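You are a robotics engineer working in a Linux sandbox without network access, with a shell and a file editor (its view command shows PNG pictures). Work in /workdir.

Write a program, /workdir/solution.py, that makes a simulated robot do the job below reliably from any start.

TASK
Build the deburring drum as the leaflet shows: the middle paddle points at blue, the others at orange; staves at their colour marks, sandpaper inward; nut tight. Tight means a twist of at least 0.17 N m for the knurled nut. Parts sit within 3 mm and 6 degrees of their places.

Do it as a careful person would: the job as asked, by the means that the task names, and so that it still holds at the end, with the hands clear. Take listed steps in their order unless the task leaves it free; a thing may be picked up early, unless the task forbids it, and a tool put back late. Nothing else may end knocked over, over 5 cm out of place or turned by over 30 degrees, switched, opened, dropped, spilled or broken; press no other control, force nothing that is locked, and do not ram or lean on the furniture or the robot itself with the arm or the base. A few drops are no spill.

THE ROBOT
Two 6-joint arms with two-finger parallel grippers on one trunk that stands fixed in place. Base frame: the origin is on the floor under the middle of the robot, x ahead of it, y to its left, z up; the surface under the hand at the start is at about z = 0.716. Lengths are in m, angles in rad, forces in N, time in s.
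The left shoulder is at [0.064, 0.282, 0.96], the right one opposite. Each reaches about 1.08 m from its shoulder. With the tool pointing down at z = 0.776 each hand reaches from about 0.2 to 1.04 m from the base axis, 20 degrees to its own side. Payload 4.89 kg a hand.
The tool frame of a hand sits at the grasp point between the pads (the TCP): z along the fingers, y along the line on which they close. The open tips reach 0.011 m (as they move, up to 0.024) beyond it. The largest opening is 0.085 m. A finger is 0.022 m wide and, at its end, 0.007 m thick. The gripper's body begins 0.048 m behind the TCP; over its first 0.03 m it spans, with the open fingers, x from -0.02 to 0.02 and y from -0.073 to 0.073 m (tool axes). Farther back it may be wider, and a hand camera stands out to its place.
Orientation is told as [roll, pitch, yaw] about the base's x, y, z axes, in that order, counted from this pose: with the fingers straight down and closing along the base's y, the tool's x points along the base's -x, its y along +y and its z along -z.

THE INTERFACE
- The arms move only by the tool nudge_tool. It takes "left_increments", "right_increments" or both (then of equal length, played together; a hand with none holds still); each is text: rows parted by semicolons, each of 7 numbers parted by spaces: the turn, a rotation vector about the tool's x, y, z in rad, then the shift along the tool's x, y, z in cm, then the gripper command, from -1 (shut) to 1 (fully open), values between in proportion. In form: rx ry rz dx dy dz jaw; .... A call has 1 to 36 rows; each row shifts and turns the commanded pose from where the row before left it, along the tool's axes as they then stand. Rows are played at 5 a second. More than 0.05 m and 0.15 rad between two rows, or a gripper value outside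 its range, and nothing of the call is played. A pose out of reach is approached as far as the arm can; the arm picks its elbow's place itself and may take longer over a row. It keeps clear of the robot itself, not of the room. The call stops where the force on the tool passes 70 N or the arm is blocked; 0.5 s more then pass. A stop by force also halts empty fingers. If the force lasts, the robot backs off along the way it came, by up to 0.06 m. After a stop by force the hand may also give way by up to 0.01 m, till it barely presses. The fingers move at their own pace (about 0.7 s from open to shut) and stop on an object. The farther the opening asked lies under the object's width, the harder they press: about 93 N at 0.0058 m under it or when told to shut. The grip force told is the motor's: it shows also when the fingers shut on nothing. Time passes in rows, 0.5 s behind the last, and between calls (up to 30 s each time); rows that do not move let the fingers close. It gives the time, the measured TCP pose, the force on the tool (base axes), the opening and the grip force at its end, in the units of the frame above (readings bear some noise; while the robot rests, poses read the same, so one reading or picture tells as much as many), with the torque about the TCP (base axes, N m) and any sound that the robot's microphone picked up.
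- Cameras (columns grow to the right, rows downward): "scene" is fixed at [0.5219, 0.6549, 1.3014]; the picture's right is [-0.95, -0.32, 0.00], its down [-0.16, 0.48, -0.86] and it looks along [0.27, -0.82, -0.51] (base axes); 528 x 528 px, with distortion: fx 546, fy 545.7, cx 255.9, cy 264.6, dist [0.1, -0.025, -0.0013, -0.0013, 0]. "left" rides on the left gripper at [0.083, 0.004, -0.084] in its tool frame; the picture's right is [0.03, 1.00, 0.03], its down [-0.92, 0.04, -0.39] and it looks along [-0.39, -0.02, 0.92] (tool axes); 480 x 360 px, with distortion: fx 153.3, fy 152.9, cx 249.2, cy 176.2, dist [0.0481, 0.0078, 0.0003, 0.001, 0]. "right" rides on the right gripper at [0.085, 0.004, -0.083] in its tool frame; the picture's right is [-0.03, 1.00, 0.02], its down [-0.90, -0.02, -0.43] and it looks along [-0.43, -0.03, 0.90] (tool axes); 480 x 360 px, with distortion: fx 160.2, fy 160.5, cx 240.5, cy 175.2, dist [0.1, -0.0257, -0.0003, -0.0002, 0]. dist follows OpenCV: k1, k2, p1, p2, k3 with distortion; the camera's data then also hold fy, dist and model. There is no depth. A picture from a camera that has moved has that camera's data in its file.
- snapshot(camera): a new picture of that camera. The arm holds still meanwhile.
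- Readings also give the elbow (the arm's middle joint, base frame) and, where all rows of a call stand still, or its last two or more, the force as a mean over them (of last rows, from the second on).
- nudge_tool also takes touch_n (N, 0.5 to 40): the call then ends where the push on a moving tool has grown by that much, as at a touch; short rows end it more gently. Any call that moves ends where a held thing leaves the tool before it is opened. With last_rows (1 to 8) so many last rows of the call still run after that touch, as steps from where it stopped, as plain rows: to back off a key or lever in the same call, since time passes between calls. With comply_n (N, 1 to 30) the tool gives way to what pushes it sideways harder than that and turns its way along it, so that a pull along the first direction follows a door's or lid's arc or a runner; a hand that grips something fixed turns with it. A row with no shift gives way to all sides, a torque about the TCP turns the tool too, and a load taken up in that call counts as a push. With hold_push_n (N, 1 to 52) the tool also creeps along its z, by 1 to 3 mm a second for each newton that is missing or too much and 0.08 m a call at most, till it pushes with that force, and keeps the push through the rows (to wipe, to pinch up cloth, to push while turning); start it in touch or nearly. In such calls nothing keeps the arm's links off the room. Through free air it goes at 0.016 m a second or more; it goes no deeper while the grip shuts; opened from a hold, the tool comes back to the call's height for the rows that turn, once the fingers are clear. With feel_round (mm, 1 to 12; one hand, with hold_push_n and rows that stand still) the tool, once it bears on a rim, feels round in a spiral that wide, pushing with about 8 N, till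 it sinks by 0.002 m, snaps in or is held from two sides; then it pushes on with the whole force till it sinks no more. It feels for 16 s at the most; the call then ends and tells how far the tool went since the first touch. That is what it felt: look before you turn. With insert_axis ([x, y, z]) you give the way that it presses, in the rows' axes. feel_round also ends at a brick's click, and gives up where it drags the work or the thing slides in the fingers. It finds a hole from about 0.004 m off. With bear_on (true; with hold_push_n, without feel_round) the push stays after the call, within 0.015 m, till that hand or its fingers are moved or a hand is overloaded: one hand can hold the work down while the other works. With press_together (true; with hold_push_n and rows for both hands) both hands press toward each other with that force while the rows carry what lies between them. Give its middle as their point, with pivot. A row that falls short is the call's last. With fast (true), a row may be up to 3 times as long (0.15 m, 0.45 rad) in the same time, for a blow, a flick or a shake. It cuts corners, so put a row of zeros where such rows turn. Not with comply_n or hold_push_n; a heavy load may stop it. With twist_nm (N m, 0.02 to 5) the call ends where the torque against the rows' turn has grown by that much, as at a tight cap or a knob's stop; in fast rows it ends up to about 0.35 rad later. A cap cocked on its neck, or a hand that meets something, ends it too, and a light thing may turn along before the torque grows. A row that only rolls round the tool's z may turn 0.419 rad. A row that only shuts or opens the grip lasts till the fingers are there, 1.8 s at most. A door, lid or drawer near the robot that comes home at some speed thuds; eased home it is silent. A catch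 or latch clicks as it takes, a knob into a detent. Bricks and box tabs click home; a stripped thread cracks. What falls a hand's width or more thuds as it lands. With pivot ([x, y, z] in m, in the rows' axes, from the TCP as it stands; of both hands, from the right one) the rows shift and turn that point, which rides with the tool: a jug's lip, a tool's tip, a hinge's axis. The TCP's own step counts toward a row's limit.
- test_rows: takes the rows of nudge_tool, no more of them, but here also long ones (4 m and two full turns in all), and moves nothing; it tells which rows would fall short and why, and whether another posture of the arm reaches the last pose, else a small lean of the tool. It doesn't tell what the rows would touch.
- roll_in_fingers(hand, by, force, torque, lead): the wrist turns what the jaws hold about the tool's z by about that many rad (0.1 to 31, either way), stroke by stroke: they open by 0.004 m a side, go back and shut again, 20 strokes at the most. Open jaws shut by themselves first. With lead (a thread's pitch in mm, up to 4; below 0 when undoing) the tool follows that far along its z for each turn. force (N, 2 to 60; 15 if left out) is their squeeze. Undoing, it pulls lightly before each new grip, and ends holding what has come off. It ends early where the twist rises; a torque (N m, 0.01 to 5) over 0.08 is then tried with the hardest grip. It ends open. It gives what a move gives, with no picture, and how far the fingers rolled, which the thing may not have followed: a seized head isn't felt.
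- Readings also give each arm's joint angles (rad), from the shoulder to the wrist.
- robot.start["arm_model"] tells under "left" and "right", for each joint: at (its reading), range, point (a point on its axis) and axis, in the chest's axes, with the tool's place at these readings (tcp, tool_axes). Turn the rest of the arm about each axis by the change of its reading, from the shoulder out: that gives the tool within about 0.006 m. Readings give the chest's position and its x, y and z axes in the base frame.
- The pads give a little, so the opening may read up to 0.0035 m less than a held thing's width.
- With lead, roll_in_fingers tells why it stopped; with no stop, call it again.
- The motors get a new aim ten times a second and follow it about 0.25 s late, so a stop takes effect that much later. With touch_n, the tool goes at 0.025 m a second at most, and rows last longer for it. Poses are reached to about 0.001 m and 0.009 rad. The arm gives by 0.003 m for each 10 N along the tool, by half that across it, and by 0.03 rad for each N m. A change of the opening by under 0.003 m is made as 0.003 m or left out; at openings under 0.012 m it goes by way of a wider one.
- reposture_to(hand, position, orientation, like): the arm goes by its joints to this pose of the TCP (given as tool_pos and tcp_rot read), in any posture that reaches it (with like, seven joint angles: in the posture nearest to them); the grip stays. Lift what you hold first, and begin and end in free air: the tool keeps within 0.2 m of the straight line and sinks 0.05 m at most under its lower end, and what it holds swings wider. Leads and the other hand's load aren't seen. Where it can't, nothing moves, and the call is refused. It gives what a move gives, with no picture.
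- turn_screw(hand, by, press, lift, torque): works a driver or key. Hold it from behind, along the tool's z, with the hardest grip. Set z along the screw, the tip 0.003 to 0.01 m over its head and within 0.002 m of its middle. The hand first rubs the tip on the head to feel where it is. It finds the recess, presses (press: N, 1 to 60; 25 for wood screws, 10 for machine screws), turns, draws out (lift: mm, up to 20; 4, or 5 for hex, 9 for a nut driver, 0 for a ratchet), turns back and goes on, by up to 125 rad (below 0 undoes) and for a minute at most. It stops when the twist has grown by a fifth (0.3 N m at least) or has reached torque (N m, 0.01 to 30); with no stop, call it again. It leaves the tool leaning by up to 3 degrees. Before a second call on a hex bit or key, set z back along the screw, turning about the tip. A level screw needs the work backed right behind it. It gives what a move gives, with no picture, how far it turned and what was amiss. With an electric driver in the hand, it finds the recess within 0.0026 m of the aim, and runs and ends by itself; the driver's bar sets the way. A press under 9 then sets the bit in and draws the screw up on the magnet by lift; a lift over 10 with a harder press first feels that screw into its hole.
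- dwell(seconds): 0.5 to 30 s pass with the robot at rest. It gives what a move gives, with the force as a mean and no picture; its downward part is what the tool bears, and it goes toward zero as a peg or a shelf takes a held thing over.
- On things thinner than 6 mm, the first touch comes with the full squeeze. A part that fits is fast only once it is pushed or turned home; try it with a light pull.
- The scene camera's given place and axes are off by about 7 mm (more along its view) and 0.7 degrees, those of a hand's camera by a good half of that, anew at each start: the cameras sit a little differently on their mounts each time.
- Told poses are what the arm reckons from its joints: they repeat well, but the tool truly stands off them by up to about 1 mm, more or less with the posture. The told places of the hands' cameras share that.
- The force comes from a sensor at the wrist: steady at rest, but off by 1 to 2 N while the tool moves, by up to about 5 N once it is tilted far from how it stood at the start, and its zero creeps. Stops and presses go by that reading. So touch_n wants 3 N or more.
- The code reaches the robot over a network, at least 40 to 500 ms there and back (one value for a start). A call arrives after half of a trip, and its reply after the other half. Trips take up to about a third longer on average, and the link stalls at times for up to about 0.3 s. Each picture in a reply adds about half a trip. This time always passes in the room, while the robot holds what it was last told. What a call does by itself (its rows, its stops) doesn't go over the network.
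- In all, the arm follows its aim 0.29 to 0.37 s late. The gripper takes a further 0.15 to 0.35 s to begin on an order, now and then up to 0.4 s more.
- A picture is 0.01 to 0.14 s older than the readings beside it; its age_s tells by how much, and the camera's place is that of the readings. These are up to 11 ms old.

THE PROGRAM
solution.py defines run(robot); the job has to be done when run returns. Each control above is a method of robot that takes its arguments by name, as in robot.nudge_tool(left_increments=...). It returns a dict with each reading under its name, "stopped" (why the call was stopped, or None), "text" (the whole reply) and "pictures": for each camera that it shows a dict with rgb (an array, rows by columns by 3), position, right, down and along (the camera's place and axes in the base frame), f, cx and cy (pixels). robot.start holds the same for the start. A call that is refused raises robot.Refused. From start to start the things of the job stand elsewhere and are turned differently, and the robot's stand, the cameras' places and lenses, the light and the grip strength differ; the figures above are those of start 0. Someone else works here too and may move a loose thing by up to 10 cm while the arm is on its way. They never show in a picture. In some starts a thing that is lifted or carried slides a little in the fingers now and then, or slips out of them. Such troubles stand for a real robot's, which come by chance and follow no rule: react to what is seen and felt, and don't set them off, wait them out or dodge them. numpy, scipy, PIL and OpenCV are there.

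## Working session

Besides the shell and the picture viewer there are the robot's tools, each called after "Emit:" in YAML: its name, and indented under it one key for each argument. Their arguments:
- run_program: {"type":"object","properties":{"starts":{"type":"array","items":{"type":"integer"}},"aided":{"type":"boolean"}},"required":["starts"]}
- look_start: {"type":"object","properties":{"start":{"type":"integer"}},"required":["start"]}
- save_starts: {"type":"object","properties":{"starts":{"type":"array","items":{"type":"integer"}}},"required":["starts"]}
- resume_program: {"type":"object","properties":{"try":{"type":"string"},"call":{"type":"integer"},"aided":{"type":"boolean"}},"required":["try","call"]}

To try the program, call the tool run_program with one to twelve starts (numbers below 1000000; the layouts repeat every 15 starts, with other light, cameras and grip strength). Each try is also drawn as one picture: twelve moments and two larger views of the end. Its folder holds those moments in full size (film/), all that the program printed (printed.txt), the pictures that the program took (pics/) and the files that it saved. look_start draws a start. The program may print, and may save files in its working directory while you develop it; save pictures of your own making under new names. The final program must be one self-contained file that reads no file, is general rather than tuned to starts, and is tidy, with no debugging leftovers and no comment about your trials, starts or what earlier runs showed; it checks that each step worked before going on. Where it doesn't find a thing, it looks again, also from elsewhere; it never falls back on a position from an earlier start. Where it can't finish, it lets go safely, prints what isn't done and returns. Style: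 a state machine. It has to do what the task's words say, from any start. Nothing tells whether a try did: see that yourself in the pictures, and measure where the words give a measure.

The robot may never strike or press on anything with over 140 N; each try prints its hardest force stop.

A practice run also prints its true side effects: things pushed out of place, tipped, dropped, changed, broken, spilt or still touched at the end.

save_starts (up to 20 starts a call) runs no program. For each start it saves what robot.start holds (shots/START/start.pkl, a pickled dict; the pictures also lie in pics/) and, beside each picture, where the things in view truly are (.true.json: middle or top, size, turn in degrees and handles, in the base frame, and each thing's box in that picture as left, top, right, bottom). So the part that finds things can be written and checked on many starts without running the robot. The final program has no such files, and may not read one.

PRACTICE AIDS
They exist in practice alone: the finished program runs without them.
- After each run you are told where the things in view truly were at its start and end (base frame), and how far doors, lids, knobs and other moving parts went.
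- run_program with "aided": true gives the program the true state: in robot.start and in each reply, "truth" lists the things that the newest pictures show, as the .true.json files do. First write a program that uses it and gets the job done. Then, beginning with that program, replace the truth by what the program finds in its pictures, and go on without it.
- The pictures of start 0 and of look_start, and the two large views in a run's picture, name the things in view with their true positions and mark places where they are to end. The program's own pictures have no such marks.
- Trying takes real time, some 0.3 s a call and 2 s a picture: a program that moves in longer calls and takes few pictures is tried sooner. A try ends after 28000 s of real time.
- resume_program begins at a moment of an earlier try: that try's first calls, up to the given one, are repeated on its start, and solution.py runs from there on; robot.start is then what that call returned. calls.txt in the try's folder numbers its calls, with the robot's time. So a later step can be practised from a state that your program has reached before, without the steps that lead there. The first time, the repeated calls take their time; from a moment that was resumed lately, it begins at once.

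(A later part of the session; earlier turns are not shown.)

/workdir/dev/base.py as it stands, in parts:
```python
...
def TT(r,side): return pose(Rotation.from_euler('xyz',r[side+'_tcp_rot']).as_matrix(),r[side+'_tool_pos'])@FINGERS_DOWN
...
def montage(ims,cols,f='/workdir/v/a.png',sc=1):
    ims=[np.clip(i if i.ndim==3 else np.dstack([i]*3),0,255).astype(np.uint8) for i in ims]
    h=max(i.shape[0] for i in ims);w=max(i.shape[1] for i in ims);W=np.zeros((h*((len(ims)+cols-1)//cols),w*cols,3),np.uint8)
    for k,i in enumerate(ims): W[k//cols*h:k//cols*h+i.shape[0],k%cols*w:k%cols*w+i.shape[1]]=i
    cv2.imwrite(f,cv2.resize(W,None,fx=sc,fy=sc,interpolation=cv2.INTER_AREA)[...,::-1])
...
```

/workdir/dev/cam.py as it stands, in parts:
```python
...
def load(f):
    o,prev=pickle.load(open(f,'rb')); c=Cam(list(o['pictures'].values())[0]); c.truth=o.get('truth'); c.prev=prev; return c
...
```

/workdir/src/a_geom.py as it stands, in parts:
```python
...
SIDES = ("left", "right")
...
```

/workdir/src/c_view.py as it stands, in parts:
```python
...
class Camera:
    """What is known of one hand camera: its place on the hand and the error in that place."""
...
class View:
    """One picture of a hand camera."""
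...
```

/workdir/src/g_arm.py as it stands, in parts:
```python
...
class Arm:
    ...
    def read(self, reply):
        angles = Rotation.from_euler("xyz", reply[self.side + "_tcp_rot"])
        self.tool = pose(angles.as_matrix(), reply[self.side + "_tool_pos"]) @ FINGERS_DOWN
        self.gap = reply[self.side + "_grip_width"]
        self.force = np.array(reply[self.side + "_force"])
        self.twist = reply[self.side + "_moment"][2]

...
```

Emit:
run_program:
  starts: [20]
  aided: true

```text
start 20: the program ran to its end; ended at 71 s after 27 calls; force stops 0; side effects: none; picture: runs/015_start20/film.png
truly, at the start (base frame, m): drum base middle [0.932, 0.105, 0.788], turned 81.0 degrees; sanding stave middle [0.914, 0.273, 0.76], turned 113.0 degrees; sanding stave middle [0.867, 0.253, 0.76], turned 113.0 degrees; sanding stave middle [0.933, 0.363, 0.76], turned -67.0 degrees; sanding stave middle [0.885, 0.342, 0.76], turned -67.0 degrees; sanding stave middle [0.962, 0.293, 0.76], turned -67.0 degrees; sanding stave middle [0.837, 0.322, 0.76], turned -67.0 degrees; drum paddle middle [0.785, 0.149, 0.722], turned 41.0 degrees; drum paddle middle [0.735, 0.068, 0.722], turned -123.0 degrees; drum paddle middle [0.745, -0.024, 0.722], turned -167.0 degrees; drum end disc middle [0.951, -0.089, 0.725], turned -170.0 degrees; ball bearing middle [0.808, -0.169, 0.716], turned 161.0 degrees; drive pulley middle [0.76, -0.209, 0.719], turned -168.0 degrees; knurled nut middle [0.917, -0.261, 0.719], turned -179.0 degrees; thumb nut middle [0.721, 0.375, 0.719], turned -125.0 degrees; press punch middle [0.722, 0.543, 0.738], turned -112.0 degrees
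truly, at the end (base frame, m): drum base middle [0.932, 0.105, 0.788], turned 81.0 degrees; sanding stave middle [0.914, 0.273, 0.76], turned 113.0 degrees; sanding stave middle [0.867, 0.253, 0.76], turned 113.0 degrees; sanding stave middle [0.933, 0.363, 0.76], turned -67.0 degrees; sanding stave middle [0.885, 0.342, 0.76], turned -67.0 degrees; sanding stave middle [0.962, 0.293, 0.76], turned -67.0 degrees; sanding stave middle [0.837, 0.322, 0.76], turned -67.0 degrees; drum paddle middle [0.785, 0.149, 0.722], turned 41.0 degrees; drum paddle middle [0.735, 0.068, 0.722], turned -123.0 degrees; drum paddle middle [0.745, -0.024, 0.722], turned -167.0 degrees; drum end disc middle [0.951, -0.089, 0.725], turned -170.0 degrees; ball bearing middle [0.808, -0.169, 0.716], turned 161.0 degrees; drive pulley middle [0.76, -0.209, 0.719], turned -168.0 degrees; knurled nut middle [0.917, -0.261, 0.719], turned -179.0 degrees; press punch middle [0.756, 0.528, 0.738], turned -112.0 degrees; press punch middle [0.79, 0.514, 0.738], turned -112.0 degrees
```

```bash
cd /workdir; cat runs/015*/dbg.txt; du -sh runs/015*; df -h . | tail -1
```

```text
[3 10] left 0.20587771301067284 [-0.    -0.022  0.431] [ 0.036  0.678  0.341  0.15  -0.041  2.581] [-0.411  0.686 -0.446] 0.02212238311767578 2.787047863006592 0.06142258644104004
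[5 14] left 0.8320822725129898 [-0.059  0.103  0.387] [ 0.078  0.693  0.264  0.12  -0.441  1.507] [ 0.412  0.383 -0.292] 0.02948784828186035 1.8400626182556152 0.06173968315124512
[7 19] left 0.4196863530593608 [-0.184  0.106  0.212] [-0.101  0.597  0.115  0.568 -0.237 -0.353] [-0.191 -0.406 -0.152] 0.024591445922851562 2.6368608474731445 0.05931377410888672
[9 24] left 0.33421439414386434 [-0.121 -0.069  0.231] [-0.495  0.758  0.081  0.218  0.611 -1.102] [ 0.079  0.293 -0.221] 0.02658820152282715 2.040287971496582 0.057952165603637695
[11 28] left 0.15342567822988512 [ 0.012 -0.007  0.26 ] [-0.287  0.767  0.177  0.07   0.138 -2.34 ] [ 0.192 -0.239 -0.182] 0.022103071212768555 2.1084275245666504 0.05264616012573242
[13 32] left 0.05761477328633216 [-0.068  0.039  0.258] [-0.041  0.569  0.162  0.254  0.038 -1.512] [ 0.485 -0.325 -0.107] 0.019534826278686523 1.9219706058502197 0.05318307876586914
[16 42] right 0.1330991087241432 [-0.001 -0.019  0.359] [ 0.17   0.714  0.261  0.174  0.111 -2.802] [-0.778  0.176 -0.658] 0.020022153854370117 2.88273286819458 0.05794954299926758
[18 47] right 0.5666491791907453 [-0.07  -0.12   0.231] [ 0.145  0.752  0.075  0.294  0.582 -1.238] [-0.487  0.061 -0.488] 0.019715547561645508 2.1288681030273438 0.05537748336791992
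[20 52] right 0.10684693518351722 [-0.153 -0.088  0.176] [0.376 0.722 0.075 0.606 0.084 0.121] [ 0.171 -0.036 -0.035] 0.020077943801879883 2.408322334289551 0.05415201187133789
[22 57] right 0.5061678726426588 [-0.139  0.     0.231] [ 0.632  0.774  0.065  0.444 -0.484  1.531] [ 0.021  0.678 -0.86 ] 0.020684003829956055 2.302639961242676 0.054789066314697266
[24 61] right 0.36747286513779653 [-0.066  0.038  0.248] [ 0.569  0.783  0.107  0.298 -0.35   2.639] [-0.654  0.258 -0.572] 0.021561861038208008 1.9259111881256104 0.05322670936584473
[26 65] right 0.10953592019658964 [-0.069 -0.039  0.259] [ 0.337  0.607  0.143  0.323 -0.117  1.75 ] [-0.343 -0.409  0.707] 0.020216941833496094 2.0843262672424316 0.05174660682678223
15M	runs/015_start20
/dev/vda        252G  1.7G   80G   2% /
```

```bash
cd /workdir && cat >> dev/base.py <<'E'
def rundir(n): return sorted(glob.glob('/workdir/runs/%03d_*'%n))[0] if isinstance(n,int) else n
def readlog(n):
    f=open(rundir(n)+'/log.pkl','rb');L=[]
    while True:
        try:L.append(pickle.load(f))
        except Exception:return L
def logviews(n):
    L=readlog(n);st=last=L[0][2];cams={d:Camera(st['pictures'][d],TT(st,d)) for d in SIDES};V=[]
    for k,(name,kw,o) in enumerate(L):
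        if 'left_tool_pos' in o:last=o
        for d in SIDES:
            if d in (o.get('pictures') or {}):
                v=View(o['pictures'][d],cams[d],last[d+'_grip_width']);v.truth=o.get('truth');v.side=d;v.n=k;v.raw=o['pictures'][d]['rgb'];V.append(v)
    return V
def label(im,t):
    im=np.ascontiguousarray(np.clip(im,0,255).astype(np.uint8));cv2.putText(im,str(t),(3,14),0,.5,(255,0,255),1,cv2.LINE_AA);return im
E
cat > dev/pics.py <<'E'
exec(open('/workdir/dev/base.py').read())
V=logviews(int(sys.argv[1]));a,b=(map(int,sys.argv[2:4]) if len(sys.argv)>2 else (0,9999))
montage([label(v.raw,v.n) for v in V if a<=v.n<=b][:20],4)
E
python dev/pics.py 15 1 99
```

```text
(no output)
```

View /workdir/v/a.png

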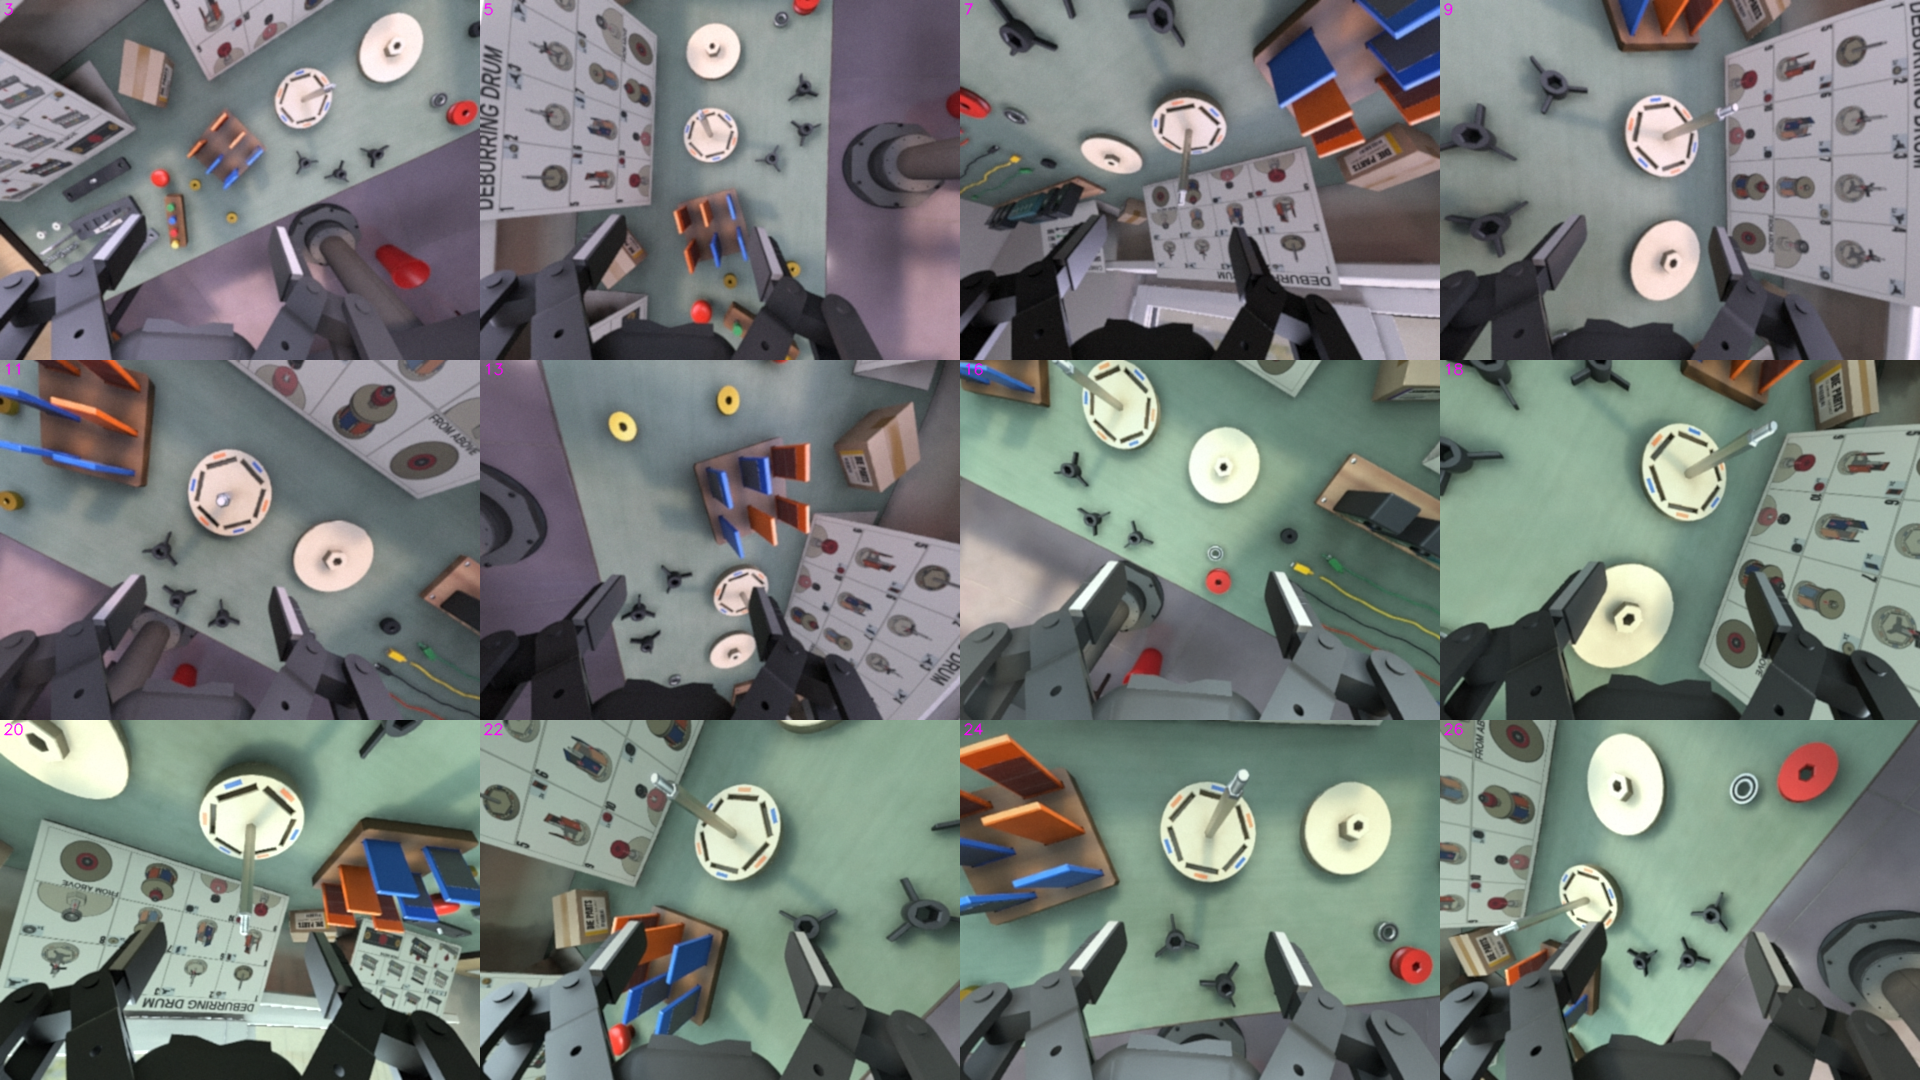

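Emit:
run_program:
  starts: [21,22,23,24,25,26,27,28,29,30,31,34]
  aided: true

```text
start 21: the program ran to its end; ended at 67 s after 27 calls; force stops 0; side effects: none; picture: runs/016_start21/film.png
truly, at the start (base frame, m): drum base middle [0.744, -0.11, 0.801], turned 22.0 degrees; sanding stave middle [0.764, 0.09, 0.771], turned -80.0 degrees; sanding stave middle [0.71, 0.08, 0.771], turned 99.0 degrees; sanding stave middle [0.819, 0.1, 0.771], turned -80.0 degrees; sanding stave middle [0.695, 0.16, 0.771], turned -80.0 degrees; sanding stave middle [0.804, 0.18, 0.771], turned -81.0 degrees; sanding stave middle [0.75, 0.17, 0.771], turned -80.0 degrees; drum paddle middle [0.599, 0.132, 0.73], turned 98.0 degrees; drum paddle middle [0.596, -0.25, 0.73], turned -88.0 degrees; drum paddle middle [0.586, -0.134, 0.73], turned -56.0 degrees; drum end disc middle [0.767, -0.306, 0.733], turned -157.0 degrees; ball bearing middle [0.569, -0.352, 0.723], turned 76.0 degrees; drive pulley middle [0.597, -0.033, 0.727], turned 119.0 degrees; knurled nut middle [0.625, -0.298, 0.726], turned -63.0 degrees; thumb nut middle [0.566, 0.264, 0.726], turned -120.0 degrees; press punch middle [0.539, 0.351, 0.745], turned -82.0 degrees
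truly, at the end (base frame, m): drum base middle [0.744, -0.11, 0.801], turned 22.0 degrees; sanding stave middle [0.764, 0.09, 0.771], turned -80.0 degrees; sanding stave middle [0.71, 0.08, 0.771], turned 99.0 degrees; sanding stave middle [0.819, 0.1, 0.771], turned -80.0 degrees; sanding stave middle [0.695, 0.16, 0.771], turned -80.0 degrees; sanding stave middle [0.804, 0.18, 0.771], turned -81.0 degrees; sanding stave middle [0.75, 0.17, 0.771], turned -80.0 degrees; drum paddle middle [0.599, 0.132, 0.73], turned 98.0 degrees; drum paddle middle [0.596, -0.25, 0.73], turned -88.0 degrees; drum paddle middle [0.586, -0.134, 0.73], turned -56.0 degrees; drum end disc middle [0.767, -0.306, 0.733], turned -157.0 degrees; ball bearing middle [0.569, -0.352, 0.723], turned 76.0 degrees; drive pulley middle [0.597, -0.033, 0.727], turned 119.0 degrees; knurled nut middle [0.625, -0.298, 0.726], turned -63.0 degrees; punch holder middle [0.538, 0.533, 0.725], turned -92.0 degrees; blue plug middle [0.569, -0.498, 0.723], turned -11.0 degrees

start 22: the program ran to its end; ended at 72 s after 27 calls; force stops 0; side effects: none; picture: runs/016_start22/film.png
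truly, at the start (base frame, m): drum base middle [0.788, -0.113, 0.794], turned 113.0 degrees; sanding stave middle [0.749, 0.127, 0.765], turned -105.0 degrees; sanding stave middle [0.768, 0.205, 0.765], turned -104.0 degrees; sanding stave middle [0.695, 0.14, 0.765], turned -104.0 degrees; sanding stave middle [0.715, 0.218, 0.765], turned 76.0 degrees; sanding stave middle [0.822, 0.191, 0.765], turned 76.0 degrees; sanding stave middle [0.802, 0.113, 0.765], turned 76.0 degrees; drum paddle middle [0.59, -0.315, 0.724], turned 113.0 degrees; drum paddle middle [0.641, -0.031, 0.724], turned -49.0 degrees; drum paddle middle [0.608, -0.194, 0.724], turned 54.0 degrees; drum end disc middle [0.788, -0.296, 0.727], turned -7.0 degrees; ball bearing middle [0.595, -0.135, 0.717], turned 106.0 degrees; drive pulley middle [0.619, 0.152, 0.721], turned -90.0 degrees; knurled nut middle [0.673, -0.15, 0.721], turned -12.0 degrees; press punch middle [0.708, 0.381, 0.739], turned -103.0 degrees; press punch middle [0.743, 0.373, 0.739], turned -103.0 degrees
truly, at the end (base frame, m): drum base middle [0.788, -0.113, 0.794], turned 113.0 degrees; sanding stave middle [0.749, 0.127, 0.765], turned -105.0 degrees; sanding stave middle [0.768, 0.205, 0.765], turned -104.0 degrees; sanding stave middle [0.695, 0.14, 0.765], turned -104.0 degrees; sanding stave middle [0.715, 0.218, 0.765], turned 76.0 degrees; sanding stave middle [0.822, 0.191, 0.765], turned 76.0 degrees; sanding stave middle [0.802, 0.113, 0.765], turned 76.0 degrees; drum paddle middle [0.59, -0.315, 0.724], turned 113.0 degrees; drum paddle middle [0.641, -0.031, 0.724], turned -49.0 degrees; drum paddle middle [0.608, -0.194, 0.724], turned 54.0 degrees; drum end disc middle [0.788, -0.296,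 0.727], turned -7.0 degrees; ball bearing middle [0.595, -0.135, 0.717], turned 106.0 degrees; drive pulley middle [0.619, 0.152, 0.721], turned -90.0 degrees; knurled nut middle [0.673, -0.15, 0.721], turned -12.0 degrees; blue plug middle [0.536, -0.47, 0.717], turned -9.0 degrees; punch holder middle [0.678, 0.531, 0.718], turned -108.0 degrees

start 23: the program ran to its end; ended at 74 s after 27 calls; force stops 0; side effects: none; picture: runs/016_start23/film.png
truly, at the start (base frame, m): drum base middle [0.873, 0.065, 0.806], turned -47.0 degrees; sanding stave middle [0.914, 0.323, 0.778], turned -77.0 degrees; sanding stave middle [0.863, 0.311, 0.778], turned -77.0 degrees; sanding stave middle [0.83, 0.226, 0.778], turned -77.0 degrees; sanding stave middle [0.88, 0.237, 0.778], turned 103.0 degrees; sanding stave middle [0.931, 0.249, 0.778], turned -77.0 degrees; sanding stave middle [0.812, 0.3, 0.778], turned -77.0 degrees; drum paddle middle [0.718, 0.162, 0.74], turned -10.0 degrees; drum paddle middle [0.793, -0.087, 0.74], turned 37.0 degrees; drum paddle middle [0.761, -0.003, 0.74], turned 166.0 degrees; drum end disc middle [0.975, -0.121, 0.743], turned 177.0 degrees; ball bearing middle [1.012, 0.022, 0.734], turned 125.0 degrees; drive pulley middle [0.719, 0.07, 0.737], turned 61.0 degrees; knurled nut middle [0.792, -0.194, 0.737], turned 103.0 degrees; thumb nut middle [0.725, 0.416, 0.737], turned -103.0 degrees; press punch middle [0.73, 0.509, 0.756], turned -100.0 degrees
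truly, at the end (base frame, m): drum base middle [0.873, 0.065, 0.806], turned -47.0 degrees; sanding stave middle [0.914, 0.323, 0.778], turned -77.0 degrees; sanding stave middle [0.863, 0.311, 0.778], turned -77.0 degrees; sanding stave middle [0.83, 0.226, 0.778], turned -77.0 degrees; sanding stave middle [0.88, 0.237, 0.778], turned 103.0 degrees; sanding stave middle [0.931, 0.249, 0.778], turned -77.0 degrees; sanding stave middle [0.812, 0.3, 0.778], turned -77.0 degrees; drum paddle middle [0.718, 0.162, 0.74], turned -10.0 degrees; drum paddle middle [0.793, -0.087, 0.74], turned 37.0 degrees; drum paddle middle [0.761, -0.003, 0.74], turned 166.0 degrees; drum end disc middle [0.975, -0.121, 0.743], turned 177.0 degrees; ball bearing middle [1.012, 0.022, 0.734], turned 125.0 degrees; drive pulley middle [0.719, 0.07, 0.737], turned 61.0 degrees; knurled nut middle [0.792, -0.194, 0.737], turned 103.0 degrees; press punch middle [0.73, 0.509, 0.756], turned -100.0 degrees; punch holder middle [0.745, 0.651, 0.735], turned -77.0 degrees

start 24: the program ran to its end; ended at 66 s after 27 calls; force stops 0; side effects: none; picture: runs/016_start24/film.png
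truly, at the start (base frame, m): drum base middle [0.816, -0.273, 0.788], turned -33.0 degrees; sanding stave middle [0.882, 0.015, 0.762], turned 64.0 degrees; sanding stave middle [0.838, 0.036, 0.762], turned 64.0 degrees; sanding stave middle [0.806, -0.028, 0.762], turned 64.0 degrees; sanding stave middle [0.85, -0.05, 0.762], turned 64.0 degrees; sanding stave middle [0.926, -0.007, 0.762], turned 64.0 degrees; sanding stave middle [0.894, -0.071, 0.762], turned 64.0 degrees; drum paddle middle [0.766, 0.067, 0.726], turned 51.0 degrees; drum paddle middle [0.681, -0.155, 0.726], turned -31.0 degrees; drum paddle middle [0.678, -0.343, 0.726], turned -139.0 degrees; drum end disc middle [0.727, -0.478, 0.729], turned -94.0 degrees; ball bearing middle [0.571, -0.407, 0.72], turned -6.0 degrees; drive pulley middle [0.601, -0.236, 0.723], turned -37.0 degrees; knurled nut middle [0.594, -0.364, 0.723], turned -126.0 degrees; thumb nut middle [0.664, 0.184, 0.723], turned -156.0 degrees; press punch middle [0.774, 0.166, 0.744], turned -68.0 degrees
truly, at the end (base frame, m): drum base middle [0.816, -0.273, 0.788], turned -33.0 degrees; sanding stave middle [0.882, 0.015, 0.762], turned 64.0 degrees; sanding stave middle [0.838, 0.036, 0.762], turned 64.0 degrees; sanding stave middle [0.806, -0.028, 0.762], turned 64.0 degrees; sanding stave middle [0.85, -0.05, 0.762], turned 64.0 degrees; sanding stave middle [0.926, -0.007, 0.762], turned 64.0 degrees; sanding stave middle [0.894, -0.071, 0.762], turned 64.0 degrees; drum paddle middle [0.766, 0.067, 0.726], turned 51.0 degrees; drum paddle middle [0.681, -0.155, 0.726], turned -31.0 degrees; drum paddle middle [0.678, -0.343, 0.726], turned -139.0 degrees; drum end disc middle [0.727, -0.478, 0.729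], turned -94.0 degrees; ball bearing middle [0.571, -0.407, 0.72], turned -6.0 degrees; drive pulley middle [0.601, -0.236, 0.723], turned -37.0 degrees; knurled nut middle [0.594, -0.364, 0.723], turned -126.0 degrees; blue plug middle [0.487, -0.591, 0.72], turned -8.0 degrees; yellow plug middle [0.553, -0.608, 0.72], turned 23.0 degrees

start 25: the program ran to its end; ended at 67 s after 27 calls; force stops 0; side effects: none; picture: runs/016_start25/film.png
truly, at the start (base frame, m): drum base middle [0.905, 0.039, 0.8], turned -89.0 degrees; sanding stave middle [0.743, 0.331, 0.773], turned 87.0 degrees; sanding stave middle [0.74, 0.26, 0.773], turned 87.0 degrees; sanding stave middle [0.792, 0.329, 0.773], turned 87.0 degrees; sanding stave middle [0.838, 0.256, 0.773], turned -93.0 degrees; sanding stave middle [0.789, 0.258, 0.773], turned 89.0 degrees; sanding stave middle [0.841, 0.327, 0.773], turned 87.0 degrees; drum paddle middle [0.705, 0.013, 0.737], turned -76.0 degrees; drum paddle middle [0.812, 0.067, 0.737], turned -77.0 degrees; drum paddle middle [0.822, -0.097, 0.737], turned 135.0 degrees; drum end disc middle [0.95, -0.111, 0.74], turned -77.0 degrees; ball bearing middle [0.735, -0.122, 0.731], turned 76.0 degrees; drive pulley middle [0.802, 0.144, 0.735], turned -79.0 degrees; knurled nut middle [0.776, -0.147, 0.734], turned 130.0 degrees; red plug middle [0.754, -0.239, 0.732], turned 11.0 degrees; thumb nut middle [0.654, 0.438, 0.734], turned -124.0 degrees
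truly, at the end (base frame, m): drum base middle [0.905, 0.039, 0.8], turned -89.0 degrees; sanding stave middle [0.743, 0.331, 0.773], turned 87.0 degrees; sanding stave middle [0.74, 0.26, 0.773], turned 87.0 degrees; sanding stave middle [0.792, 0.329, 0.773], turned 87.0 degrees; sanding stave middle [0.838, 0.256, 0.773], turned -93.0 degrees; sanding stave middle [0.789, 0.258, 0.773], turned 89.0 degrees; sanding stave middle [0.841, 0.327, 0.773], turned 87.0 degrees; drum paddle middle [0.705, 0.013, 0.737], turned -76.0 degrees; drum paddle middle [0.812, 0.067, 0.737], turned -77.0 degrees; drum paddle middle [0.822, -0.097, 0.737], turned 135.0 degrees; drum end disc middle [0.95, -0.111, 0.74], turned -77.0 degrees; ball bearing middle [0.735, -0.122, 0.731], turned 76.0 degrees; drive pulley middle [0.802, 0.144, 0.735], turned -79.0 degrees; knurled nut middle [0.776, -0.147, 0.734], turned 130.0 degrees; press punch middle [0.628, 0.53, 0.754], turned -79.0 degrees; press punch middle [0.665, 0.537, 0.754], turned -79.0 degrees

start 26: the program ran to its end; ended at 65 s after 27 calls; force stops 0; side effects: none; picture: runs/016_start26/film.png
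truly, at the start (base frame, m): drum base middle [0.82, 0.026, 0.801], turned -77.0 degrees; sanding stave middle [0.921, 0.215, 0.773], turned -126.0 degrees; sanding stave middle [0.839, 0.275, 0.773], turned 52.0 degrees; sanding stave middle [0.882, 0.335, 0.773], turned -126.0 degrees; sanding stave middle [0.965, 0.275, 0.773], turned -126.0 degrees; sanding stave middle [0.88, 0.245, 0.773], turned -126.0 degrees; sanding stave middle [0.924, 0.305, 0.773], turned 54.0 degrees; drum paddle middle [0.759, 0.282, 0.736], turned 39.0 degrees; drum paddle middle [0.707, 0.187, 0.736], turned 7.0 degrees; drum paddle middle [0.773, -0.114, 0.736], turned -109.0 degrees; drum end disc middle [0.88, -0.212, 0.739], turned -84.0 degrees; ball bearing middle [0.9, -0.079, 0.73], turned 61.0 degrees; drive pulley middle [0.65, -0.256, 0.733], turned 99.0 degrees; knurled nut middle [0.662, -0.077, 0.733], turned 8.0 degrees; press punch middle [0.746, 0.446, 0.752], turned -75.0 degrees; thumb nut middle [0.686, 0.4, 0.733], turned -91.0 degrees
truly, at the end (base frame, m): drum base middle [0.82, 0.026, 0.801], turned -77.0 degrees; sanding stave middle [0.921, 0.215, 0.773], turned -126.0 degrees; sanding stave middle [0.839, 0.275, 0.773], turned 52.0 degrees; sanding stave middle [0.882, 0.335, 0.773], turned -126.0 degrees; sanding stave middle [0.965, 0.275, 0.773], turned -126.0 degrees; sanding stave middle [0.88, 0.245, 0.773], turned -126.0 degrees; sanding stave middle [0.924, 0.305, 0.773], turned 54.0 degrees; drum paddle middle [0.759, 0.282, 0.736], turned 39.0 degrees; drum paddle middle [0.707, 0.187, 0.736], turned 7.0 degrees; drum paddle middle [0.773, -0.114, 0.736], turned -109.0 degrees; drum end disc middle [0.88, -0.212, 0.739], turned -84.0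 degrees; ball bearing middle [0.9, -0.079, 0.73], turned 61.0 degrees; drive pulley middle [0.65, -0.256, 0.733], turned 99.0 degrees; knurled nut middle [0.662, -0.077, 0.733], turned 8.0 degrees; punch holder middle [0.714, 0.627, 0.731], turned -83.0 degrees; press punch middle [0.746, 0.446, 0.752], turned -75.0 degrees

start 27: the program ran to its end; ended at 68 s after 27 calls; force stops 0; side effects: none; picture: runs/016_start27/film.png
truly, at the start (base frame, m): drum base middle [0.833, 0.175, 0.794], turned 168.0 degrees; sanding stave middle [0.775, 0.359, 0.767], turned 113.0 degrees; sanding stave middle [0.683, 0.32, 0.767], turned 113.0 degrees; sanding stave middle [0.701, 0.406, 0.767], turned 113.0 degrees; sanding stave middle [0.729, 0.339, 0.767], turned 113.0 degrees; sanding stave middle [0.747, 0.426, 0.767], turned 113.0 degrees; sanding stave middle [0.655, 0.387, 0.767], turned 113.0 degrees; drum paddle middle [0.677, 0.189, 0.73], turned -104.0 degrees; drum paddle middle [0.764, -0.125, 0.73], turned 129.0 degrees; drum paddle middle [0.647, 0.019, 0.73], turned 90.0 degrees; drum end disc middle [0.839, -0.001, 0.734], turned 88.0 degrees; ball bearing middle [0.72, 0.002, 0.725], turned 6.0 degrees; drive pulley middle [0.593, 0.129, 0.728], turned -4.0 degrees; knurled nut middle [0.853, -0.102, 0.728], turned 165.0 degrees; thumb nut middle [0.505, 0.438, 0.728], turned -41.0 degrees; press punch middle [0.594, 0.53, 0.745], turned -46.0 degrees
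truly, at the end (base frame, m): drum base middle [0.833, 0.175, 0.794], turned 168.0 degrees; sanding stave middle [0.775, 0.359, 0.767], turned 113.0 degrees; sanding stave middle [0.683, 0.32, 0.767], turned 113.0 degrees; sanding stave middle [0.701, 0.406, 0.767], turned 113.0 degrees; sanding stave middle [0.729, 0.339, 0.767], turned 113.0 degrees; sanding stave middle [0.747, 0.426, 0.767], turned 113.0 degrees; sanding stave middle [0.655, 0.387, 0.767], turned 113.0 degrees; drum paddle middle [0.677, 0.189, 0.73], turned -104.0 degrees; drum paddle middle [0.764, -0.125, 0.73], turned 129.0 degrees; drum paddle middle [0.647, 0.019, 0.73], turned 90.0 degrees; drum end disc middle [0.839, -0.001, 0.734], turned 88.0 degrees; ball bearing middle [0.72, 0.002, 0.725], turned 6.0 degrees; drive pulley middle [0.593, 0.129, 0.728], turned -4.0 degrees; knurled nut middle [0.853, -0.102, 0.728], turned 165.0 degrees; press punch middle [0.594, 0.53, 0.745], turned -46.0 degrees; press punch middle [0.619, 0.554, 0.745], turned -46.0 degrees

start 28: the program ran to its end; ended at 66 s after 27 calls; force stops 0; side effects: none; picture: runs/016_start28/film.png
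truly, at the start (base frame, m): drum base middle [0.792, -0.202, 0.8], turned 179.0 degrees; sanding stave middle [0.772, -0.006, 0.772], turned 87.0 degrees; sanding stave middle [0.873, -0.011, 0.772], turned -93.0 degrees; sanding stave middle [0.87, -0.086, 0.772], turned -94.0 degrees; sanding stave middle [0.819, -0.083, 0.772], turned 87.0 degrees; sanding stave middle [0.768, -0.081, 0.772], turned -93.0 degrees; sanding stave middle [0.823, -0.009, 0.772], turned 87.0 degrees; drum paddle middle [0.635, 0.073, 0.735], turned -73.0 degrees; drum paddle middle [0.639, -0.087, 0.735], turned -92.0 degrees; drum paddle middle [0.66, -0.316, 0.735], turned 115.0 degrees; drum end disc middle [0.756, -0.415, 0.738], turned 147.0 degrees; ball bearing middle [0.555, -0.149, 0.729], turned 59.0 degrees; drive pulley middle [0.541, -0.244, 0.732], turned -88.0 degrees; knurled nut middle [0.551, -0.372, 0.732], turned 77.0 degrees; press punch middle [0.665, 0.247, 0.752], turned -94.0 degrees; press punch middle [0.703, 0.244, 0.752], turned -94.0 degrees
truly, at the end (base frame, m): drum base middle [0.792, -0.202, 0.8], turned 179.0 degrees; sanding stave middle [0.772, -0.006, 0.772], turned 87.0 degrees; sanding stave middle [0.873, -0.011, 0.772], turned -93.0 degrees; sanding stave middle [0.87, -0.086, 0.772], turned -94.0 degrees; sanding stave middle [0.819, -0.083, 0.772], turned 87.0 degrees; sanding stave middle [0.768, -0.081, 0.772], turned -93.0 degrees; sanding stave middle [0.823, -0.009, 0.772], turned 87.0 degrees; drum paddle middle [0.635, 0.073, 0.735], turned -73.0 degrees; drum paddle middle [0.639, -0.087, 0.735], turned -92.0 degrees; drum paddle middle [0.66, -0.316, 0.735], turned 115.0 degrees; drum end disc middle [0.756, -0.415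, 0.738], turned 147.0 degrees; ball bearing middle [0.555, -0.149, 0.729], turned 59.0 degrees; drive pulley middle [0.541, -0.244, 0.732], turned -88.0 degrees; knurled nut middle [0.551, -0.372, 0.732], turned 77.0 degrees; blue plug middle [0.488, -0.628, 0.729], turned -12.0 degrees; red plug middle [0.497, -0.53, 0.729], turned 36.0 degrees

start 29: the program ran to its end; ended at 76 s after 27 calls; force stops 0; side effects: none; picture: runs/016_start29/film.png
truly, at the start (base frame, m): drum base middle [0.873, -0.065, 0.794], turned 85.0 degrees; sanding stave middle [0.808, 0.144, 0.766], turned 98.0 degrees; sanding stave middle [0.819, 0.069, 0.766], turned 98.0 degrees; sanding stave middle [0.86, 0.152, 0.766], turned 98.0 degrees; sanding stave middle [0.911, 0.159, 0.766], turned 98.0 degrees; sanding stave middle [0.871, 0.076, 0.766], turned 98.0 degrees; sanding stave middle [0.922, 0.084, 0.766], turned -81.0 degrees; drum paddle middle [0.669, -0.297, 0.728], turned 156.0 degrees; drum paddle middle [0.62, 0.016, 0.728], turned 146.0 degrees; drum paddle middle [0.728, -0.019, 0.728], turned -39.0 degrees; drum end disc middle [0.883, -0.243, 0.731], turned -58.0 degrees; ball bearing middle [0.751, -0.122, 0.722], turned -138.0 degrees; drive pulley middle [0.646, 0.184, 0.725], turned -140.0 degrees; knurled nut middle [0.722, 0.126, 0.725], turned 172.0 degrees; thumb nut middle [0.63, 0.419, 0.725], turned -136.0 degrees; press punch middle [0.688, 0.443, 0.741], turned -72.0 degrees
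truly, at the end (base frame, m): drum base middle [0.873, -0.065, 0.794], turned 85.0 degrees; sanding stave middle [0.808, 0.144, 0.766], turned 98.0 degrees; sanding stave middle [0.819, 0.069, 0.766], turned 98.0 degrees; sanding stave middle [0.86, 0.152, 0.766], turned 98.0 degrees; sanding stave middle [0.911, 0.159, 0.766], turned 98.0 degrees; sanding stave middle [0.871, 0.076, 0.766], turned 98.0 degrees; sanding stave middle [0.922, 0.084, 0.766], turned -81.0 degrees; drum paddle middle [0.669, -0.297, 0.728], turned 156.0 degrees; drum paddle middle [0.62, 0.016, 0.728], turned 146.0 degrees; drum paddle middle [0.728, -0.019, 0.728], turned -39.0 degrees; drum end disc middle [0.883, -0.243, 0.731], turned -58.0 degrees; ball bearing middle [0.751, -0.122, 0.722], turned -138.0 degrees; drive pulley middle [0.646, 0.184, 0.725], turned -140.0 degrees; knurled nut middle [0.722, 0.126, 0.725], turned 172.0 degrees; punch holder middle [0.618, 0.58, 0.723], turned -82.0 degrees; thumb nut middle [0.63, 0.419, 0.725], turned -136.0 degrees

start 30: the program ran to its end; ended at 72 s after 27 calls; force stops 0; side effects: none; picture: runs/016_start30/film.png
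truly, at the start (base frame, m): drum base middle [0.857, -0.079, 0.789], turned -67.0 degrees; sanding stave middle [0.796, 0.114, 0.763], turned -83.0 degrees; sanding stave middle [0.788, 0.185, 0.763], turned -83.0 degrees; sanding stave middle [0.894, 0.125, 0.763], turned -83.0 degrees; sanding stave middle [0.845, 0.12, 0.763], turned 97.0 degrees; sanding stave middle [0.886, 0.196, 0.763], turned 97.0 degrees; sanding stave middle [0.837, 0.191, 0.763], turned -83.0 degrees; drum paddle middle [0.731, 0.106, 0.726], turned -160.0 degrees; drum paddle middle [0.729, 0.003, 0.726], turned 158.0 degrees; drum paddle middle [0.724, -0.16, 0.726], turned -103.0 degrees; drum end disc middle [0.896, -0.268, 0.73], turned 112.0 degrees; ball bearing middle [0.936, 0.05, 0.721], turned 128.0 degrees; drive pulley middle [0.963, -0.146, 0.724], turned -172.0 degrees; knurled nut middle [0.684, -0.285, 0.724], turned -174.0 degrees; thumb nut middle [0.678, 0.293, 0.724], turned -145.0 degrees; thumb nut middle [0.762, 0.277, 0.724], turned -79.0 degrees
truly, at the end (base frame, m): drum base middle [0.857, -0.079, 0.789], turned -67.0 degrees; sanding stave middle [0.796, 0.114, 0.763], turned -83.0 degrees; sanding stave middle [0.788, 0.185, 0.763], turned -83.0 degrees; sanding stave middle [0.894, 0.125, 0.763], turned -83.0 degrees; sanding stave middle [0.845, 0.12, 0.763], turned 97.0 degrees; sanding stave middle [0.886, 0.196, 0.763], turned 97.0 degrees; sanding stave middle [0.837, 0.191, 0.763], turned -83.0 degrees; drum paddle middle [0.731, 0.106, 0.726], turned -160.0 degrees; drum paddle middle [0.729, 0.003, 0.726], turned 158.0 degrees; drum paddle middle [0.724, -0.16, 0.726], turned -103.0 degrees; drum end disc middle [0.896, -0.268, 0.73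], turned 112.0 degrees; ball bearing middle [0.936, 0.05, 0.721], turned 128.0 degrees; drive pulley middle [0.963, -0.146, 0.724], turned -172.0 degrees; knurled nut middle [0.684, -0.285, 0.724], turned -174.0 degrees; press punch middle [0.646, 0.421, 0.741], turned -102.0 degrees; punch holder middle [0.688, 0.605, 0.723], turned -63.0 degrees

start 31: the program ran to its end; ended at 68 s after 27 calls; force stops 0; side effects: none; picture: runs/016_start31/film.png
truly, at the start (base frame, m): drum base middle [0.871, -0.034, 0.791], turned -125.0 degrees; sanding stave middle [0.843, 0.194, 0.764], turned 113.0 degrees; sanding stave middle [0.937, 0.234, 0.764], turned 113.0 degrees; sanding stave middle [0.919, 0.145, 0.764], turned -67.0 degrees; sanding stave middle [0.89, 0.214, 0.764], turned -67.0 degrees; sanding stave middle [0.872, 0.125, 0.764], turned 113.0 degrees; sanding stave middle [0.966, 0.165, 0.764], turned 113.0 degrees; drum paddle middle [0.756, 0.208, 0.726], turned -178.0 degrees; drum paddle middle [0.702, -0.001, 0.726], turned -74.0 degrees; drum paddle middle [0.694, -0.13, 0.726], turned -83.0 degrees; drum end disc middle [0.851, -0.31, 0.729], turned -120.0 degrees; ball bearing middle [0.719, 0.135, 0.72], turned 53.0 degrees; drive pulley middle [0.671, -0.239, 0.723], turned 72.0 degrees; knurled nut middle [0.661, -0.319, 0.723], turned -87.0 degrees; thumb nut middle [0.67, 0.317, 0.723], turned -75.0 degrees; press punch middle [0.732, 0.395, 0.744], turned -97.0 degrees
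truly, at the end (base frame, m): drum base middle [0.871, -0.034, 0.791], turned -125.0 degrees; sanding stave middle [0.843, 0.194, 0.764], turned 113.0 degrees; sanding stave middle [0.937, 0.234, 0.764], turned 113.0 degrees; sanding stave middle [0.919, 0.145, 0.764], turned -67.0 degrees; sanding stave middle [0.89, 0.214, 0.764], turned -67.0 degrees; sanding stave middle [0.872, 0.125, 0.764], turned 113.0 degrees; sanding stave middle [0.966, 0.165, 0.764], turned 113.0 degrees; drum paddle middle [0.756, 0.208, 0.726], turned -178.0 degrees; drum paddle middle [0.702, -0.001, 0.726], turned -74.0 degrees; drum paddle middle [0.694, -0.13, 0.726], turned -83.0 degrees; drum end disc middle [0.851, -0.31, 0.729], turned -120.0 degrees; ball bearing middle [0.719, 0.135, 0.72], turned 53.0 degrees; drive pulley middle [0.671, -0.239, 0.723], turned 72.0 degrees; knurled nut middle [0.661, -0.319, 0.723], turned -87.0 degrees; blue plug middle [0.607, -0.417, 0.72], turned -7.0 degrees; black plug middle [0.657, -0.454, 0.721], turned -7.0 degrees

start 34: the program ran to its end; ended at 75 s after 27 calls; force stops 0; side effects: none; picture: runs/016_start34/film.png
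truly, at the start (base frame, m): drum base middle [0.892, 0.243, 0.793], turned 120.0 degrees; sanding stave middle [0.698, 0.498, 0.765], turned 81.0 degrees; sanding stave middle [0.75, 0.489, 0.765], turned 81.0 degrees; sanding stave middle [0.789, 0.405, 0.765], turned -99.0 degrees; sanding stave middle [0.738, 0.414, 0.765], turned 82.0 degrees; sanding stave middle [0.686, 0.422, 0.765], turned -99.0 degrees; sanding stave middle [0.802, 0.481, 0.765], turned 81.0 degrees; drum paddle middle [0.761, 0.285, 0.726], turned -174.0 degrees; drum paddle middle [0.71, 0.14, 0.726], turned -138.0 degrees; drum paddle middle [0.704, 0.049, 0.726], turned 144.0 degrees; drum end disc middle [0.902, 0.051, 0.73], turned -103.0 degrees; ball bearing middle [0.79, 0.172, 0.72], turned -99.0 degrees; drive pulley middle [0.88, -0.07, 0.724], turned 41.0 degrees; knurled nut middle [0.755, -0.109, 0.723], turned -87.0 degrees; thumb nut middle [0.62, 0.521, 0.723], turned -135.0 degrees; stave rack middle [0.744, 0.452, 0.726], turned -99.0 degrees
truly, at the end (base frame, m): drum base middle [0.892, 0.243, 0.793], turned 120.0 degrees; sanding stave middle [0.698, 0.498, 0.765], turned 81.0 degrees; sanding stave middle [0.75, 0.489, 0.765], turned 81.0 degrees; sanding stave middle [0.789, 0.405, 0.765], turned -99.0 degrees; sanding stave middle [0.738, 0.414, 0.765], turned 82.0 degrees; sanding stave middle [0.686, 0.422, 0.765], turned -99.0 degrees; sanding stave middle [0.802, 0.481, 0.765], turned 81.0 degrees; drum paddle middle [0.761, 0.285, 0.726], turned -174.0 degrees; drum paddle middle [0.71, 0.14, 0.726], turned -138.0 degrees; drum paddle middle [0.704, 0.049, 0.726], turned 144.0 degrees; drum end disc middle [0.902, 0.051, 0.73], turned -103.0 degrees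; ball bearing middle [0.79, 0.172, 0.72], turned -99.0 degrees; drive pulley middle [0.88, -0.07, 0.724], turned 41.0 degrees; knurled nut middle [0.755, -0.109, 0.723], turned -87.0 degrees; press punch middle [0.622, 0.627, 0.74], turned -77.0 degrees; press punch middle [0.655, 0.635, 0.74], turned -77.0 degrees
```

```bash
cd /workdir; ls runs | tail -13
```

```text
015_start20
016_start21
016_start22
016_start23
016_start24
016_start25
016_start26
016_start27
016_start28
016_start29
016_start30
016_start31
016_start34
```

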